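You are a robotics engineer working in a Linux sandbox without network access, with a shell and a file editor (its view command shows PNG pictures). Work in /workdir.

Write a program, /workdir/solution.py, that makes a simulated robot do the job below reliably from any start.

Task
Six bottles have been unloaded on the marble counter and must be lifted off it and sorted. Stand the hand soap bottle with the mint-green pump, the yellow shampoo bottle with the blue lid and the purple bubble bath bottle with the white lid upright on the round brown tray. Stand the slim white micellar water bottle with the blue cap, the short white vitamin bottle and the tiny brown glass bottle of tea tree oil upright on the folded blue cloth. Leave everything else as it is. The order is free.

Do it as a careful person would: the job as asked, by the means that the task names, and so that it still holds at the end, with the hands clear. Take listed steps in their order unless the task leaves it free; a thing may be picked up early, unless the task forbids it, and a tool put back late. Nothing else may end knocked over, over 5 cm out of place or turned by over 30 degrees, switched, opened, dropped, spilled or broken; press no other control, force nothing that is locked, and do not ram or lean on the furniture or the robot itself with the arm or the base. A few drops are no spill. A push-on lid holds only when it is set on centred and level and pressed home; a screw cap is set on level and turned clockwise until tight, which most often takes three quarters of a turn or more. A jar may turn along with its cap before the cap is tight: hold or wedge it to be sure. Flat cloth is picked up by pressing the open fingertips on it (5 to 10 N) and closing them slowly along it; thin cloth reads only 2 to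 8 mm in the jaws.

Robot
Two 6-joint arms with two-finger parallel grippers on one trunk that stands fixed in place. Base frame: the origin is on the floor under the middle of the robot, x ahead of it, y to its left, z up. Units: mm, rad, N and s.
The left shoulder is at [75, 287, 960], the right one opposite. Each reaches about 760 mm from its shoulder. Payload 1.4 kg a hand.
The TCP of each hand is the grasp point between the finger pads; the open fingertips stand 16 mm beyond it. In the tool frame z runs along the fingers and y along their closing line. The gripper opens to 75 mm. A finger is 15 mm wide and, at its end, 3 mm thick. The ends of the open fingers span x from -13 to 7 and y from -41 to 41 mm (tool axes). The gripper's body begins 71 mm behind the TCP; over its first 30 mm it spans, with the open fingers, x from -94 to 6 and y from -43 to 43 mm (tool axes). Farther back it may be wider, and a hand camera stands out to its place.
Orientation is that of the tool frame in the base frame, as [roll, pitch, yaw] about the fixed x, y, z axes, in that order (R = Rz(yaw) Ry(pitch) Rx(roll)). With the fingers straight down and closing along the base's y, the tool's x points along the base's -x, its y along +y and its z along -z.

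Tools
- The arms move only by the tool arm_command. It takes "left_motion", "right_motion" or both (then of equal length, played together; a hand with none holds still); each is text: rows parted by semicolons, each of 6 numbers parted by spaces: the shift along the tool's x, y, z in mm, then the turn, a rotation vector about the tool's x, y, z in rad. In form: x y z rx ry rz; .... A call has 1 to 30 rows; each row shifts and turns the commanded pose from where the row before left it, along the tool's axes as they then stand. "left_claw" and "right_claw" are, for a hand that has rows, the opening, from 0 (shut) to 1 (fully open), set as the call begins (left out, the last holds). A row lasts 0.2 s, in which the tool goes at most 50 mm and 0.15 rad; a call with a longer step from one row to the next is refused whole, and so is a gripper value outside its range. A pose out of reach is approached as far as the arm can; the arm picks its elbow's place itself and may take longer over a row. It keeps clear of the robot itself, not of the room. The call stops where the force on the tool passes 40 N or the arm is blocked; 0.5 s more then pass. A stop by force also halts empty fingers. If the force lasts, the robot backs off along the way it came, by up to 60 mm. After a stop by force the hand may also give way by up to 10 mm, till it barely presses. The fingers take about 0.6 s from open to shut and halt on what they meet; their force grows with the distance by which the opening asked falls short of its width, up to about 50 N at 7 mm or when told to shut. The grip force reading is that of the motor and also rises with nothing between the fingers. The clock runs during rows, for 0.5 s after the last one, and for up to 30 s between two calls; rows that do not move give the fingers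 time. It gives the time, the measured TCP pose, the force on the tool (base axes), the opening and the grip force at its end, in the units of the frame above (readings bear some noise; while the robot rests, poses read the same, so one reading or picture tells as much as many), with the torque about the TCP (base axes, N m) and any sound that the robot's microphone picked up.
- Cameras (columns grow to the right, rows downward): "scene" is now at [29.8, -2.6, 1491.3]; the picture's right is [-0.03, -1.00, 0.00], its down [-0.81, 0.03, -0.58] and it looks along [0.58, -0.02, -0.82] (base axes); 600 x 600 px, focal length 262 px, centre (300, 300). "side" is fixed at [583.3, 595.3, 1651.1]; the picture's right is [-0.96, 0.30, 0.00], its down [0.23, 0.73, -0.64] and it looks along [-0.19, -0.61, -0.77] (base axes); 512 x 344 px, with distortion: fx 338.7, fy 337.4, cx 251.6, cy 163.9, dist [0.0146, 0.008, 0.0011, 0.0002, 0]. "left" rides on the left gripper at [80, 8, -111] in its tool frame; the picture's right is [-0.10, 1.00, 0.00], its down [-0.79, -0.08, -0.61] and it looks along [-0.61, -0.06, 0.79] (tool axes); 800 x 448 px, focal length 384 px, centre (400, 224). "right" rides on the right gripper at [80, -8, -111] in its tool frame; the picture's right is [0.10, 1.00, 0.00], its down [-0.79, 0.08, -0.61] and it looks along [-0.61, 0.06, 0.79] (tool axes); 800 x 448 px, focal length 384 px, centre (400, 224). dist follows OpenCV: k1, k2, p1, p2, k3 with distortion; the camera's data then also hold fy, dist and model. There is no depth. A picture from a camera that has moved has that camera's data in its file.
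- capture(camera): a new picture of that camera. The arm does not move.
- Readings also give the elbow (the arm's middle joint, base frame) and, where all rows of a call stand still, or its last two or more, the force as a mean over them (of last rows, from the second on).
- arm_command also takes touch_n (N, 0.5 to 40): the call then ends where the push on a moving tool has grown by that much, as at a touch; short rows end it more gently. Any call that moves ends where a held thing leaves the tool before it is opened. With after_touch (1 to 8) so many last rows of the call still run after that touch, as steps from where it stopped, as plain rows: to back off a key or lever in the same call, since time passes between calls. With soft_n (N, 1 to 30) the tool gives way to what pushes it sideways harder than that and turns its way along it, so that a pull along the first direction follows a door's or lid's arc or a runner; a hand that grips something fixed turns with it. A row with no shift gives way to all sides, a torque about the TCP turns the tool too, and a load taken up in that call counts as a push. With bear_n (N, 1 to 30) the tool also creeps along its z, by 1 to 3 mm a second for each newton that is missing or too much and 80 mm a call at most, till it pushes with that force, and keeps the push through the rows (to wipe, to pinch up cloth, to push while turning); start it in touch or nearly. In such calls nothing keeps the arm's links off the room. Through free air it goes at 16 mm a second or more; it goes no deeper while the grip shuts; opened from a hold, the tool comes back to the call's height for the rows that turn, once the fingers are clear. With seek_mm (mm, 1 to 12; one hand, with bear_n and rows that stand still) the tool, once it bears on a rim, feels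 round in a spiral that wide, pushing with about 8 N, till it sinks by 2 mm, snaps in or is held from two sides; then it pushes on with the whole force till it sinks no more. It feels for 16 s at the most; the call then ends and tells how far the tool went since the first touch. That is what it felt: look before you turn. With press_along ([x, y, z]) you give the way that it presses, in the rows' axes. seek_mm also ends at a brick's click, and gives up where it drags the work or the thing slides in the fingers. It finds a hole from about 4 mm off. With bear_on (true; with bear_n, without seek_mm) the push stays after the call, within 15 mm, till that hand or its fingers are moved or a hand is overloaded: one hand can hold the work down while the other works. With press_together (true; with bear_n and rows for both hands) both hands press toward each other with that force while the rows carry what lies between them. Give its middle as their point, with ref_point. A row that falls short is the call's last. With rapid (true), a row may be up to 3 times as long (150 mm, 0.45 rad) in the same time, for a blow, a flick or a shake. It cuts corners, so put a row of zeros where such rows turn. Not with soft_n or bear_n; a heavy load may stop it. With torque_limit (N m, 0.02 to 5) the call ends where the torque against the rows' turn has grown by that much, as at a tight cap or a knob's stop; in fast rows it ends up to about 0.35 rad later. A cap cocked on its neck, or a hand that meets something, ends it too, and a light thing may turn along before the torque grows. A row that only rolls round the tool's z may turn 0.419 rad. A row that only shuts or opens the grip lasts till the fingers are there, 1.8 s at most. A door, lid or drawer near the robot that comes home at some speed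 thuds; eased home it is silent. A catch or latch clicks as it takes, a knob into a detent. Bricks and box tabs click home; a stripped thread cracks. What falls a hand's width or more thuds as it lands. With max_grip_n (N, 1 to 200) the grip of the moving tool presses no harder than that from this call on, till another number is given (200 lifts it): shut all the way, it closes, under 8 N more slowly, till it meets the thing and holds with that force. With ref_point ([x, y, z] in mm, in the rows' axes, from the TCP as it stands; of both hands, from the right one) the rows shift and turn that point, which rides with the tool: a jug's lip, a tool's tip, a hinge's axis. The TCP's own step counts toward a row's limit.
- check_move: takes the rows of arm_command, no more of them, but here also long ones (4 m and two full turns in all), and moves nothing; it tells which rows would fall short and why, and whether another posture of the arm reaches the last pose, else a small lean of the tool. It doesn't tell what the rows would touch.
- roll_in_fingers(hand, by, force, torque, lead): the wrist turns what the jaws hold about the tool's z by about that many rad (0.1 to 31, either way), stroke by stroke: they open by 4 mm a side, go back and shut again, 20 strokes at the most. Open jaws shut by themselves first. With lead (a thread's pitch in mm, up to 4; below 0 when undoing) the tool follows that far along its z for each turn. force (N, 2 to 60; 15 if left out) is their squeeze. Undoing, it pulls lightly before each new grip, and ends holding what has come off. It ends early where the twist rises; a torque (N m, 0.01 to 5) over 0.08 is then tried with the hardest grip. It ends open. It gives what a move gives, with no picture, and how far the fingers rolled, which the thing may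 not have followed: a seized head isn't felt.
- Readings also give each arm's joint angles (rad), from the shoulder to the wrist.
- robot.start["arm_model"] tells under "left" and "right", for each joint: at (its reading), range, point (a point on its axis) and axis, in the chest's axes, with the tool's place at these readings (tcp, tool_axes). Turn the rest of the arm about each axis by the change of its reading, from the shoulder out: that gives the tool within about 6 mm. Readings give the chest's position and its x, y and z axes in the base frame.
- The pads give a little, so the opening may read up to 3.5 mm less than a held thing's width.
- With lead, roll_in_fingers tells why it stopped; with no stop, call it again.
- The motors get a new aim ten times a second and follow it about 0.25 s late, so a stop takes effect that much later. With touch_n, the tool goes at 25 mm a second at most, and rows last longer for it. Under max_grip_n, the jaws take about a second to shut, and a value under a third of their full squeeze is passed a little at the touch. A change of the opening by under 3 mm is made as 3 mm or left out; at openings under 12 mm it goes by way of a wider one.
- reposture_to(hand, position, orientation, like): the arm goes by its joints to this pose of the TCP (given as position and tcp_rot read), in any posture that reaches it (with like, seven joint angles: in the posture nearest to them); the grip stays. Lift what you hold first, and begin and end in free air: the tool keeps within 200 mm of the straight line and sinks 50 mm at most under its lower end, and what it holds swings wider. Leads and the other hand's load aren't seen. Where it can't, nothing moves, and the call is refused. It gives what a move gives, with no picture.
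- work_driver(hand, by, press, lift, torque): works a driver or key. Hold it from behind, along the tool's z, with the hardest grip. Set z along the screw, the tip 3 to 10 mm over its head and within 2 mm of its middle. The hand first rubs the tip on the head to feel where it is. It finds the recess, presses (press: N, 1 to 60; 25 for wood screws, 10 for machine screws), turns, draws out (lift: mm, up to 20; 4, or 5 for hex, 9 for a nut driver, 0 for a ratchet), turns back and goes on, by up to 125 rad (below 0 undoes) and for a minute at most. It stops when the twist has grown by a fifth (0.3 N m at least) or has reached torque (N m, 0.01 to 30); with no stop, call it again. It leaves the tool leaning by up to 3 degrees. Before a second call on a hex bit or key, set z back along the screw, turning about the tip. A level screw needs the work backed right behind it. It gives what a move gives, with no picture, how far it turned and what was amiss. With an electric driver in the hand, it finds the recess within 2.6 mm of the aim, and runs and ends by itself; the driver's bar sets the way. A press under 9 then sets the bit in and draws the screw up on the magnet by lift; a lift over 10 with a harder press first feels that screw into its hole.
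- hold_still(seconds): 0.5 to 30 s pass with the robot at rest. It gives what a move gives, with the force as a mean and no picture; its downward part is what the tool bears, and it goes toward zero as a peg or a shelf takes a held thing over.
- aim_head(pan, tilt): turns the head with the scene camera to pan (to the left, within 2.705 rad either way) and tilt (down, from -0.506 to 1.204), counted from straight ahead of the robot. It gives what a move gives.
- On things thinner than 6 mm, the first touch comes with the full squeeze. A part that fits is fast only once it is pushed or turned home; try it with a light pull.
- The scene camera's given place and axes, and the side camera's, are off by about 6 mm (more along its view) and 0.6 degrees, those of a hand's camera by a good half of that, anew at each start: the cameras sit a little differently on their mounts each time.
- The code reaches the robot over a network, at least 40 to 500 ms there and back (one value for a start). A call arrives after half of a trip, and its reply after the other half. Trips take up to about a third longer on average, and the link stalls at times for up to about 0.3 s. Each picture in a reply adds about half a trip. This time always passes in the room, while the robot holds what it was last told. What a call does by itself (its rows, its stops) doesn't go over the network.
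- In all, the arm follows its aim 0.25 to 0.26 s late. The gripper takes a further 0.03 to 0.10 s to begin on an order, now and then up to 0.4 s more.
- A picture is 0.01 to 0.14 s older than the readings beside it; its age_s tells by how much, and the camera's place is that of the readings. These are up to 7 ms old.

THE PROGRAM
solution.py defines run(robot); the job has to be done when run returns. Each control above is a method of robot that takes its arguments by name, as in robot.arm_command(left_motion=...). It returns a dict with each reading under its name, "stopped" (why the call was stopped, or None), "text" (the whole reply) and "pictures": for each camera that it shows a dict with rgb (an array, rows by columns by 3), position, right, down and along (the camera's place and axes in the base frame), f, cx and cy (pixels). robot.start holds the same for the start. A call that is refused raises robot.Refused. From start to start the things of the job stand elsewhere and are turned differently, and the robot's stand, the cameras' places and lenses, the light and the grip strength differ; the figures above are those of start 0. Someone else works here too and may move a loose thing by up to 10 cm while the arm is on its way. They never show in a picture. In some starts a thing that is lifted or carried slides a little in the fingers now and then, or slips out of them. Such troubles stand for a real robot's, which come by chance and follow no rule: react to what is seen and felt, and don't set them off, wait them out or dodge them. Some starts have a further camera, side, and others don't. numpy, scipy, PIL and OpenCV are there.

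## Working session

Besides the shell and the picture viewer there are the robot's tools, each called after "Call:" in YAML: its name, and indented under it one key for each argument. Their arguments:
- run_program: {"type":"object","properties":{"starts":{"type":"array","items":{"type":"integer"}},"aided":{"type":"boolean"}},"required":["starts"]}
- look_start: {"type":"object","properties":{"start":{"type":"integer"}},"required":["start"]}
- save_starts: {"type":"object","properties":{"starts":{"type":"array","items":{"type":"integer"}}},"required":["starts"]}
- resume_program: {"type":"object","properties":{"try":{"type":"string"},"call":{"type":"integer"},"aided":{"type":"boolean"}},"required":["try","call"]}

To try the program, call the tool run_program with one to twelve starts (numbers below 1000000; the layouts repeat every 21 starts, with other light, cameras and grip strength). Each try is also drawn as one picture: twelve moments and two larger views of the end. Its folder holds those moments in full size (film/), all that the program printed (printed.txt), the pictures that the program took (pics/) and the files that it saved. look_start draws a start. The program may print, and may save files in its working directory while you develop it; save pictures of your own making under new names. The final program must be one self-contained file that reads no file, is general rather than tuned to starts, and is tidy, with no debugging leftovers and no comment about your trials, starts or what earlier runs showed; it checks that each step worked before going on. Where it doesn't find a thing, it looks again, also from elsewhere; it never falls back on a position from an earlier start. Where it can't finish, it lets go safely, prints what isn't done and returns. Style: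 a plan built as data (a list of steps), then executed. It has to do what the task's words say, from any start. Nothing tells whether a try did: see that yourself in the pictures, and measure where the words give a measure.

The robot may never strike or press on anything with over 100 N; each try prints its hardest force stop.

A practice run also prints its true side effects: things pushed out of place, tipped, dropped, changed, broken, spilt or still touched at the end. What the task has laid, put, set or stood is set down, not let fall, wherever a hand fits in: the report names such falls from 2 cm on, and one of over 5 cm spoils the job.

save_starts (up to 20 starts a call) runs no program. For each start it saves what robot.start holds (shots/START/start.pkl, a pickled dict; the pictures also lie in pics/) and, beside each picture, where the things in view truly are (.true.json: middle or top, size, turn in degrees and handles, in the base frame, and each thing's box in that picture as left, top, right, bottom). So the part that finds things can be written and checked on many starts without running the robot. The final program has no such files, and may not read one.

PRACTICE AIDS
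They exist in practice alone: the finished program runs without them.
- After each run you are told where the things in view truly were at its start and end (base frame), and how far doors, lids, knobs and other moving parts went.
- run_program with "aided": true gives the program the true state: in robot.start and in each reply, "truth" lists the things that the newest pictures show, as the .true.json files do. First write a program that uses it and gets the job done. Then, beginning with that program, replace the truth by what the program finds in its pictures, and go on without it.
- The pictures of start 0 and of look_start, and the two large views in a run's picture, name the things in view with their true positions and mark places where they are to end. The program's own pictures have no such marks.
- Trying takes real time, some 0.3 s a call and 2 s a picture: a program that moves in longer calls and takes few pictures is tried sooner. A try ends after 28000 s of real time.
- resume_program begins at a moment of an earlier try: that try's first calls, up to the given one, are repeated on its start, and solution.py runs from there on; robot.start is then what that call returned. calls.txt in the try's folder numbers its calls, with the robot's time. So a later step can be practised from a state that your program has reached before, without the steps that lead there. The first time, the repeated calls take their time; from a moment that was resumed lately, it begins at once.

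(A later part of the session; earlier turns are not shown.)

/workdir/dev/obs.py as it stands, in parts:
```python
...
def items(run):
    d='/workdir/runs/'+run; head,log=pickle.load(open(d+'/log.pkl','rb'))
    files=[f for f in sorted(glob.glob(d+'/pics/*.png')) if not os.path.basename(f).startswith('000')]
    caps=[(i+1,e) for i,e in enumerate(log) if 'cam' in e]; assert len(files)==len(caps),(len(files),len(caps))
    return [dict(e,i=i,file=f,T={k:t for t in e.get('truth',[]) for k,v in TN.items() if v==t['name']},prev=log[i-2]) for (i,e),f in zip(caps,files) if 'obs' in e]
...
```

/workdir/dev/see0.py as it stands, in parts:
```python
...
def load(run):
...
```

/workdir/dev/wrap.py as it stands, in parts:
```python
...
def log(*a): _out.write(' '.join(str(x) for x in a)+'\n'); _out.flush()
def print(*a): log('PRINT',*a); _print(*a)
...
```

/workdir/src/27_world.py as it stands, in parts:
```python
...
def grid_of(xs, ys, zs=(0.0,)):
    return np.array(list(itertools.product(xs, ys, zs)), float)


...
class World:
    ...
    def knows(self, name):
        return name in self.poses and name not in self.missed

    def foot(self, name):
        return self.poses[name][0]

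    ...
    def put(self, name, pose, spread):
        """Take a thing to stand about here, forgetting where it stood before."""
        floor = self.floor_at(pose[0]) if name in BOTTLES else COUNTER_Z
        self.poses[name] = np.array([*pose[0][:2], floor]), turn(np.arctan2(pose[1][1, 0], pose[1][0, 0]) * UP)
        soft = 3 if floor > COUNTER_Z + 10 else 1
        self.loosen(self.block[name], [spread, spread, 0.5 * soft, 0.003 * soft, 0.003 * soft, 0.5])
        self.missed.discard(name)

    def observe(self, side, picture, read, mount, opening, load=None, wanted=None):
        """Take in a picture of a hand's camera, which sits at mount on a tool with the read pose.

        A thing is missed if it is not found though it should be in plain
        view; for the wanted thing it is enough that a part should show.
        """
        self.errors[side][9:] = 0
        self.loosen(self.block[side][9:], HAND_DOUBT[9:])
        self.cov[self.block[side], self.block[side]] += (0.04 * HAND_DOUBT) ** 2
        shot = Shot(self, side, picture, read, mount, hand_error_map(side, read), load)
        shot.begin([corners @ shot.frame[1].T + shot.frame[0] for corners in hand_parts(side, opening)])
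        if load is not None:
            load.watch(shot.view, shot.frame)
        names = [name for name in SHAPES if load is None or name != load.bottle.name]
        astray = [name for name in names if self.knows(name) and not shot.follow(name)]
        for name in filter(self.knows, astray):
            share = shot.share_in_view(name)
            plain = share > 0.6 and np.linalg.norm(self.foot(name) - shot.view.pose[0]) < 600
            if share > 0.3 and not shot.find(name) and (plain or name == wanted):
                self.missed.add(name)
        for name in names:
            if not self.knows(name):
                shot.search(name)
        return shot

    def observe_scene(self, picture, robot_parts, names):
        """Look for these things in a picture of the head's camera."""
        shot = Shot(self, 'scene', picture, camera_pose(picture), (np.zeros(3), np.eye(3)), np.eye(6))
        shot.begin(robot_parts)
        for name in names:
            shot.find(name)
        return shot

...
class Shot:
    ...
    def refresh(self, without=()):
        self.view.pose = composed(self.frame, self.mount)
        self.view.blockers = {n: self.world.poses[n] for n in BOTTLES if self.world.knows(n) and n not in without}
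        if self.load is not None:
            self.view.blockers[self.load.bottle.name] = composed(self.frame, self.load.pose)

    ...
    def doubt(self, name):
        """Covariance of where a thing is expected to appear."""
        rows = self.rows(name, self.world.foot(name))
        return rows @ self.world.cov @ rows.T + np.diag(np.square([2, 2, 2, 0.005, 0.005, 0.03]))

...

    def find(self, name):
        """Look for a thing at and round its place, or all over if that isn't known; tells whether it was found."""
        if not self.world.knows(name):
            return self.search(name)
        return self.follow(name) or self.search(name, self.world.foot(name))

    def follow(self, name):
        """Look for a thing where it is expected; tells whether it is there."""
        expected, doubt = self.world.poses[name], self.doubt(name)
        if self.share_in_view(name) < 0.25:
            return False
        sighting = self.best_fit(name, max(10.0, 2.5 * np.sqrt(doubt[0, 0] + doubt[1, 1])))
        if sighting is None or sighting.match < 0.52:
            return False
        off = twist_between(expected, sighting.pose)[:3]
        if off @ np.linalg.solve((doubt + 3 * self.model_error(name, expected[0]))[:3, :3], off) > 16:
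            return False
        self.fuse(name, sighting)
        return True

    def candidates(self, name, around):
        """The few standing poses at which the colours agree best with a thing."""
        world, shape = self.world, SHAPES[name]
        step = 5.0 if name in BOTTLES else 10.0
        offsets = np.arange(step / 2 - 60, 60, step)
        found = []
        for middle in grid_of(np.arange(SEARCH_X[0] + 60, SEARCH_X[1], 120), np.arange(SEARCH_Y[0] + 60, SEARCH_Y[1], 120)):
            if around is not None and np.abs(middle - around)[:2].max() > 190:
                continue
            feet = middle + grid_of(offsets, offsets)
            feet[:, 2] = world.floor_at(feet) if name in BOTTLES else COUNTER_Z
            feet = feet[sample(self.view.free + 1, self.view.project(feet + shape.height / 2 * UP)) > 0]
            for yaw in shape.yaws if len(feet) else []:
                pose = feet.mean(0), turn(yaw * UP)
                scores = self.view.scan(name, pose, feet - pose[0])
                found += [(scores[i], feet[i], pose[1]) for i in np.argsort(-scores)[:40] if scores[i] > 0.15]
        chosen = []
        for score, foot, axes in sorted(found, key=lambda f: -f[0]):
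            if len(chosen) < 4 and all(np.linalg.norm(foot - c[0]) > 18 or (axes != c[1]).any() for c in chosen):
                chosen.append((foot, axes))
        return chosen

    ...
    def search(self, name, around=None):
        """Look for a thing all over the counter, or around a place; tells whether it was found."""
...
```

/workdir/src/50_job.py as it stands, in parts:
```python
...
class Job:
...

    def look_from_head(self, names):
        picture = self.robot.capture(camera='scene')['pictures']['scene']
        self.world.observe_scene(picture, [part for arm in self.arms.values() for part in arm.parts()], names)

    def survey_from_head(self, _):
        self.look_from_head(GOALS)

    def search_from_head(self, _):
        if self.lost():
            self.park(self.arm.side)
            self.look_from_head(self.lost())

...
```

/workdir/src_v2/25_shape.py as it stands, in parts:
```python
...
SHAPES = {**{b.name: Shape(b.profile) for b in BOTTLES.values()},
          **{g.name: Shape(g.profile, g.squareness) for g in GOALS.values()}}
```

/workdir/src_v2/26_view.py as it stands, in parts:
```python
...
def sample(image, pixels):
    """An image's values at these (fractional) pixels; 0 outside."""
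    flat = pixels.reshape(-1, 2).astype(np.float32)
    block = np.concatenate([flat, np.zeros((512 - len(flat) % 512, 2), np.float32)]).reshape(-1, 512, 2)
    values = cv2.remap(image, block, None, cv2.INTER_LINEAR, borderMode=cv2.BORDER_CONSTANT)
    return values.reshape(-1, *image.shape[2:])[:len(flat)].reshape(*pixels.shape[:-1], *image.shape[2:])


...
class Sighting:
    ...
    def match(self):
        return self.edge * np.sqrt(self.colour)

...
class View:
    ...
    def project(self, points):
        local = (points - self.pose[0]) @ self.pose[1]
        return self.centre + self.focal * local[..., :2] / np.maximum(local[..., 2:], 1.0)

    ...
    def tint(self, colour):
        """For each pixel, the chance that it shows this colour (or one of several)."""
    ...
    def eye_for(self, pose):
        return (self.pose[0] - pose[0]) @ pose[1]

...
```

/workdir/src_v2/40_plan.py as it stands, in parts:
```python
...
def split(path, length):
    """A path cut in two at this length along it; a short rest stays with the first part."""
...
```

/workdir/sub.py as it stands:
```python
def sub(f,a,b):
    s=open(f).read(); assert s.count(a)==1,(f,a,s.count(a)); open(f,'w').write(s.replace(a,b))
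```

View /workdir/v/a.png

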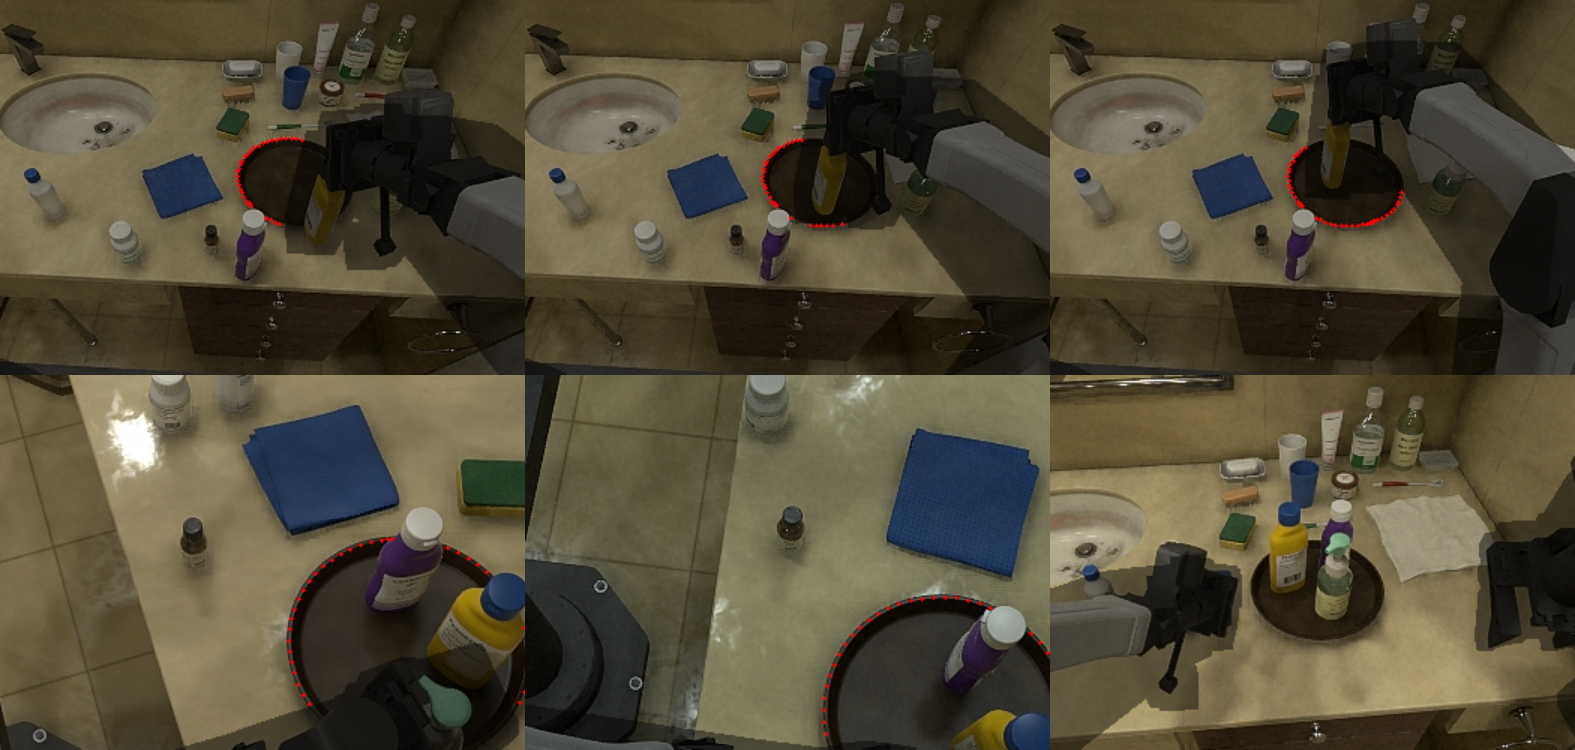

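```bash
cd /workdir && python3 - <<'E'
import pickle,glob,numpy as np
for f in sorted(glob.glob('runs/01*/log.pkl'),key=lambda f:int(f.split('start')[1].split('/')[0])):
    h,_=pickle.load(open(f,'rb')); P=h['pictures']
    s=P['scene']; print(f.split('/')[1][4:],np.round(s['position']),np.round(s['along'],2),'f%.0f c%.0f'%(s['f'],s['cx']),s.get('dist'),s.get('model'),'|',[('%.0f'%P[c]['f'],P[c]['cx'],P[c].get('dist')) for c in('left','right')],'side' in P)
E
```

```text
start0 [  30.   -3. 1491.] [ 0.58 -0.02 -0.82] f262 c300 None None | [('384', 400.0, None), ('384', 400.0, None)] True
start9 [ 664.  207. 1889.] [-0.19 -0.22 -0.96] f517 c300 None None | [('384', 400.0, None), ('384', 400.0, None)] True
start10 [  28.   -8. 1490.] [ 0.56 -0.06 -0.83] f278 c300 None None | [('384', 400.0, None), ('384', 400.0, None)] True
start14 [  27.  -16. 1490.] [ 0.55 -0.12 -0.82] f297 c300 None None | [('384', 400.0, None), ('384', 400.0, None)] True
start15 [ 205.  214. 1838.] [ 0.19 -0.31 -0.93] f539 c300 None None | [('384', 400.0, None), ('384', 400.0, None)] True
start16 [ 503. -362. 1858.] [-0.07  0.3  -0.95] f621 c300 None None | [('384', 400.0, None), ('384', 400.0, None)] True
start17 [ 389. -278. 1831.] [ 0.01  0.24 -0.97] f668 c300 None None | [('384', 400.0, None), ('384', 400.0, None)] True
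start18 [  33.  -15. 1498.] [ 0.63 -0.12 -0.77] f299 c300 None None | [('384', 400.0, None), ('384', 400.0, None)] True
start19 [ 290.  -40. 1899.] [ 0.13  0.01 -0.99] f510 c300 None None | [('384', 400.0, None), ('384', 400.0, None)] True
start20 [ 350.   -9. 1888.] [ 0.15 -0.15 -0.98] f542 c300 None None | [('384', 400.0, None), ('384', 400.0, None)] True
start21 [  22.   -0. 1483.] [ 0.48 -0.   -0.88] f308 c300 None None | [('384', 400.0, None), ('384', 400.0, None)] True
start22 [  24.   -9. 1486.] [ 0.51 -0.07 -0.86] f310 c300 None None | [('384', 400.0, None), ('384', 400.0, None)] True
start23 [ 547.  -62. 1841.] [-0.17 -0.02 -0.99] f570 c300 None None | [('384', 400.0, None), ('384', 400.0, None)] True
start24 [ 487. -332. 1885.] [-0.01  0.33 -0.94] f593 c300 None None | [('384', 400.0, None), ('384', 400.0, None)] True
start25 [  28.  -20. 1492.] [ 0.56 -0.15 -0.81] f261 c300 None None | [('384', 400.0, None), ('384', 400.0, None)] True
start26 [ 656. -123. 1841.] [-0.23  0.1  -0.97] f566 c300 None None | [('384', 400.0, None), ('384', 400.0, None)] True
start27 [ 461. -365. 1829.] [-0.06  0.32 -0.95] f609 c300 None None | [('384', 400.0, None), ('384', 400.0, None)] True
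start28 [  38.  -10. 1503.] [ 0.69 -0.08 -0.72] f240 c300 None None | [('384', 400.0, None), ('384', 400.0, None)] True
start29 [ 429. -189. 1853.] [-0.02  0.16 -0.99] f675 c300 None None | [('384', 400.0, None), ('384', 400.0, None)] True
start30 [ 380.  110. 1920.] [ 0.06 -0.16 -0.98] f547 c300 None None | [('384', 400.0, None), ('384', 400.0, None)] True
start31 [ 418.  -79. 1884.] [ 0.07 -0.08 -0.99] f587 c300 None None | [('384', 400.0, None), ('384', 400.0, None)] True
start32 [ 444.  160. 1880.] [-0.05 -0.17 -0.98] f516 c300 None None | [('384', 400.0, None), ('384', 400.0, None)] True
start33 [  28.    4. 1489.] [ 0.56  0.03 -0.83] f240 c300 None None | [('384', 400.0, None), ('384', 400.0, None)] True
start34 [ 312. -385. 1786.] [ 0.13  0.39 -0.91] f590 c300 None None | [('384', 400.0, None), ('384', 400.0, None)] True
start35 [ 408.   35. 1863.] [ 0.06 -0.16 -0.98] f576 c300 None None | [('384', 400.0, None), ('384', 400.0, None)] True
start36 [ 492.   83. 1901.] [-0.01 -0.17 -0.99] f462 c300 None None | [('384', 400.0, None), ('384', 400.0, None)] True
start37 [ 473. -344. 1864.] [-0.04  0.28 -0.96] f623 c300 None None | [('384', 400.0, None), ('384', 400.0, None)] True
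start38 [  34.   -7. 1498.] [ 0.64 -0.06 -0.77] f284 c300 None None | [('384', 400.0, None), ('384', 400.0, None)] True
```

```bash
cd /workdir && python3 - <<'E'
import glob,re,collections,numpy as np
D=collections.defaultdict(list)
for d in sorted(glob.glob('runs/01[012]*')):
    for l in open(d+'/out.txt'):
        m=re.match(r'\s*\d+ (approach|grip) \((\w+)\).* m(\S+)/(\S+)',l)
        if m: D[m[2]].append((float(m[3]),float(m[4]),float(m[3])*float(m[4])**.5))
for k,v in D.items(): print(k,len(v),np.percentile(v,[0,2,10,50],axis=0).T.round(2).tolist())
E
```

```text
bubble 120 [[0.89, 0.9, 0.92, 0.95], [0.75, 0.76, 0.81, 0.87], [0.81, 0.82, 0.84, 0.88]]
shampoo 116 [[0.89, 0.92, 0.95, 0.97], [0.69, 0.73, 0.76, 0.84], [0.79, 0.8, 0.83, 0.88]]
soap 112 [[0.8, 0.81, 0.84, 0.86], [0.88, 0.89, 0.9, 0.93], [0.77, 0.79, 0.81, 0.83]]
vitamin 117 [[0.77, 0.78, 0.81, 0.85], [0.44, 0.52, 0.56, 0.82], [0.55, 0.59, 0.63, 0.76]]
oil 112 [[0.84, 0.85, 0.86, 0.92], [0.68, 0.7, 0.73, 0.78], [0.74, 0.74, 0.77, 0.8]]
micellar 114 [[0.82, 0.83, 0.84, 0.88], [0.51, 0.56, 0.6, 0.79], [0.64, 0.65, 0.7, 0.78]]
```

```bash
cd /workdir && export OMP_NUM_THREADS=1 OPENBLAS_NUM_THREADS=1 && python3 - <<'E'
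import pickle,numpy as np
R=pickle.load(open('/tmp/f1.pkl','rb'))+pickle.load(open('/tmp/f2.pkl','rb'))
for r in R:
    a=r['edge']*r['colour']**.5>.52; b=r['edge']*r['colour']**.25>.6
    if a!=b: print('new' if b else 'old',r['run'][4:],r['i'],r['tag'][:14],r['name'],*['%s %.2f'%(k,r[k]) for k in('share','edge','colour')],*['%s %.0f'%(k,r[k]) for k in('chi','side','dist','err')])
from sub import sub
W='src/27_world.py'
sub('src/26_view.py','return self.edge * np.sqrt(self.colour)','return self.edge * self.colour ** 0.25')
sub(W,'sighting.match < 0.52','sighting.match < 0.6')
sub(W,'''            if share > 0.3 and not shot.find(name) and (plain or name == wanted):
                self.missed.add(name)
''','''            if share < 0.3 or shot.follow(name) or shot.search(name, self.foot(name)):
                continue
            if plain or name == wanted:
                self.missed.add(name)
''')
s=open(W).read(); a=s.index('    def find(self, name)'); b=s.index('    def follow(self'); open(W,'w').write(s[:a]+s[b:])
sub(W,'''        """Look for these things in a picture of the head's camera."""''','''        """Look for these goals or lost things in a picture of the scene camera."""''')
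sub(W,'''            shot.find(name)
''','''            look_for = shot.track if self.knows(name) else shot.search
            look_for(name)
''')
sub(W,'''    def candidates(self''','''    def track(self, name):
        """Follow a goal that may be half hidden and may have been moved, first by the area of its colour."""
        self.refresh()
        (point, axes), doubt = self.world.poses[name], self.doubt(name)
        patches, colours, _ = SHAPES[name].patches(self.view.eye_for((point, axes)), 400)
        shifts = grid_of(range(-120, 121, 4), range(-120, 121, 4))
        pixels = self.view.project((patches @ axes.T + point)[:, None] + shifts)
        scores = sample(self.view.tint(colours[0]) - self.view.free / 2, pixels).mean(0)
        shift, gain = shifts[scores.argmax()], scores.max() - scores[len(scores) // 2]
        if gain > 0.045 and np.linalg.norm(shift) > 10 + 2.5 * np.sqrt(doubt[0, 0] + doubt[1, 1]):
            self.world.put(name, (point + shift, axes), 10)
        return self.follow(name)

    def candidates(self''')
J='src/50_job.py'
s=open(J).read().replace('look_from_head','look_at_scene').replace('survey_from_head','survey_scene').replace('search_from_head','search_scene'); open(J,'w').write(s)
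E
(python3 dev/movetest.py 1 012_start3{3,4,5} > /tmp/a.txt & python3 dev/movetest.py 2 012_start3{6,7,8} > /tmp/b.txt; wait); cat /tmp/a.txt /tmp/b.txt
```

```text
old start23 198 grip (oil) soap share 0.42 edge 0.59 colour 0.81 chi 22 side 2 dist 377 err 4
new start24 25 grip (vitamin) bubble share 0.26 edge 0.93 colour 0.24 chi 1 side 2 dist 381 err 1
new start24 71 lift (bubble) vitamin share 0.38 edge 0.85 colour 0.35 chi 0 side 1 dist 545 err 2
old start24 217 carry (oil) bubble share 0.31 edge 0.62 colour 0.87 chi 1 side 1 dist 235 err 2
new start28 192 carry (micella shampoo share 0.27 edge 0.93 colour 0.30 chi 1 side 4 dist 552 err 5
new start31 75 lift (bubble) vitamin share 0.44 edge 0.84 colour 0.37 chi 0 side 0 dist 541 err 3
old start33 251 grip (vitamin) soap share 0.35 edge 0.64 colour 0.75 chi 1 side 3 dist 573 err 4
new start33 261 lift (vitamin) bubble share 0.28 edge 0.86 colour 0.36 chi 0 side 1 dist 616 err 4
new start35 224 grip (micellar vitamin share 0.89 edge 0.86 colour 0.32 chi 0 side 1 dist 187 err 4
012_start33 82 carry (bubble) tray [32.4 -5.6] unseen 33 [] hand 0 
012_start33 248 approach (vitamin) vitamin [19.2 79.2] found 2 ['oil'] hand 1 0.82 0.83 1.00
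012_start33 251 grip (vitamin) vitamin [79.8 33.3] missed 87 ['oil'] hand 1 
012_start34 68 approach (shampoo) shampoo [36.3 18. ] missed 41 ['soap'] hand 1 
012_start34 71 grip (shampoo) shampoo [  3.9 -40.4] missed 41 ['soap'] hand 1 
012_start34 129 carry (soap) tray [ 16.3 -96.4] WRONG 22 [] hand 0 0.92 0.76 0.47
size up {'found': 18}
approach {'found': 49, 'missed': 4}
grip {'found': 12, 'unseen': 1, 'missed': 5}
carry tray {'found': 25, 'unseen': 1, 'WRONG': 1}
carry cloth {'found': 12}
012_start36 22 approach (bubble) bubble [32.9 11.9] WRONG 31 [] hand 5 0.80 0.89 0.57
012_start36 134 carry (soap) tray [27.2  6.8] WRONG 24 [] hand 0 0.82 0.78 0.83
012_start37 251 approach (micellar) micellar [ 59.1 -52.4] WRONG 9 [] hand 1 0.85 0.84 1.00
012_start38 84 carry (bubble) tray [ 88.4 -23.3] unseen 91 [] hand 0 
012_start38 136 carry (soap) tray [-16.7 -16.6] WRONG 23 [] hand 0 0.94 0.92 0.58
012_start38 217 carry (oil) cloth [33.3 71.7] unseen 79 [] hand 0 
size up {'found': 18}
approach {'found': 49, 'WRONG': 2, 'missed': 2}
grip {'found': 14, 'missed': 4}
carry tray {'found': 20, 'WRONG': 2, 'unseen': 1}
carry cloth {'found': 9, 'unseen': 1}
```

```bash
cd /workdir && export OMP_NUM_THREADS=1 OPENBLAS_NUM_THREADS=1 && (timeout 500 python3 dev/mock.py n 3 10; timeout 300 python3 dev/mock.py sm 4 5 6) 2>&1 | cut -c1-330; cat src/*.py dev/wrap.py > solution.py
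```

```text
3 188 80 least 20 5s [59, 58, 59, 44, 47, 47] OK
10 185 78 least 13 5s [58, 59, 62, 47, 44, 46] OK
4 271 124 least 17 35s [63, 58, 57, 47, 48, 45] slip bubble; carry (bubble): the right arm was stopped: left the tool; slide bubble 14; slip shampoo; carry (shampoo): the right arm was stopped: left the tool; slip shampoo; lift (shampoo): the right arm was stopped: left the tool; slide shampoo 17; slide soap 7; slide soap 8; sli
5 277 125 least 13 25s [50, 60, 62, 43, 44, 48] moved tray; carry (shampoo): there is no clear way to its place; moved tray; slip shampoo; carry (shampoo): the right arm was stopped: left the tool; slide bubble 8; slide bubble 8; slide bubble 12; slip bubble; carry (bubble): the right arm was stopped: left the tool; slip shampoo
6 180 77 least 19 4s [60, 58, 60, 42, 45, 47] slide shampoo 5; OK
```

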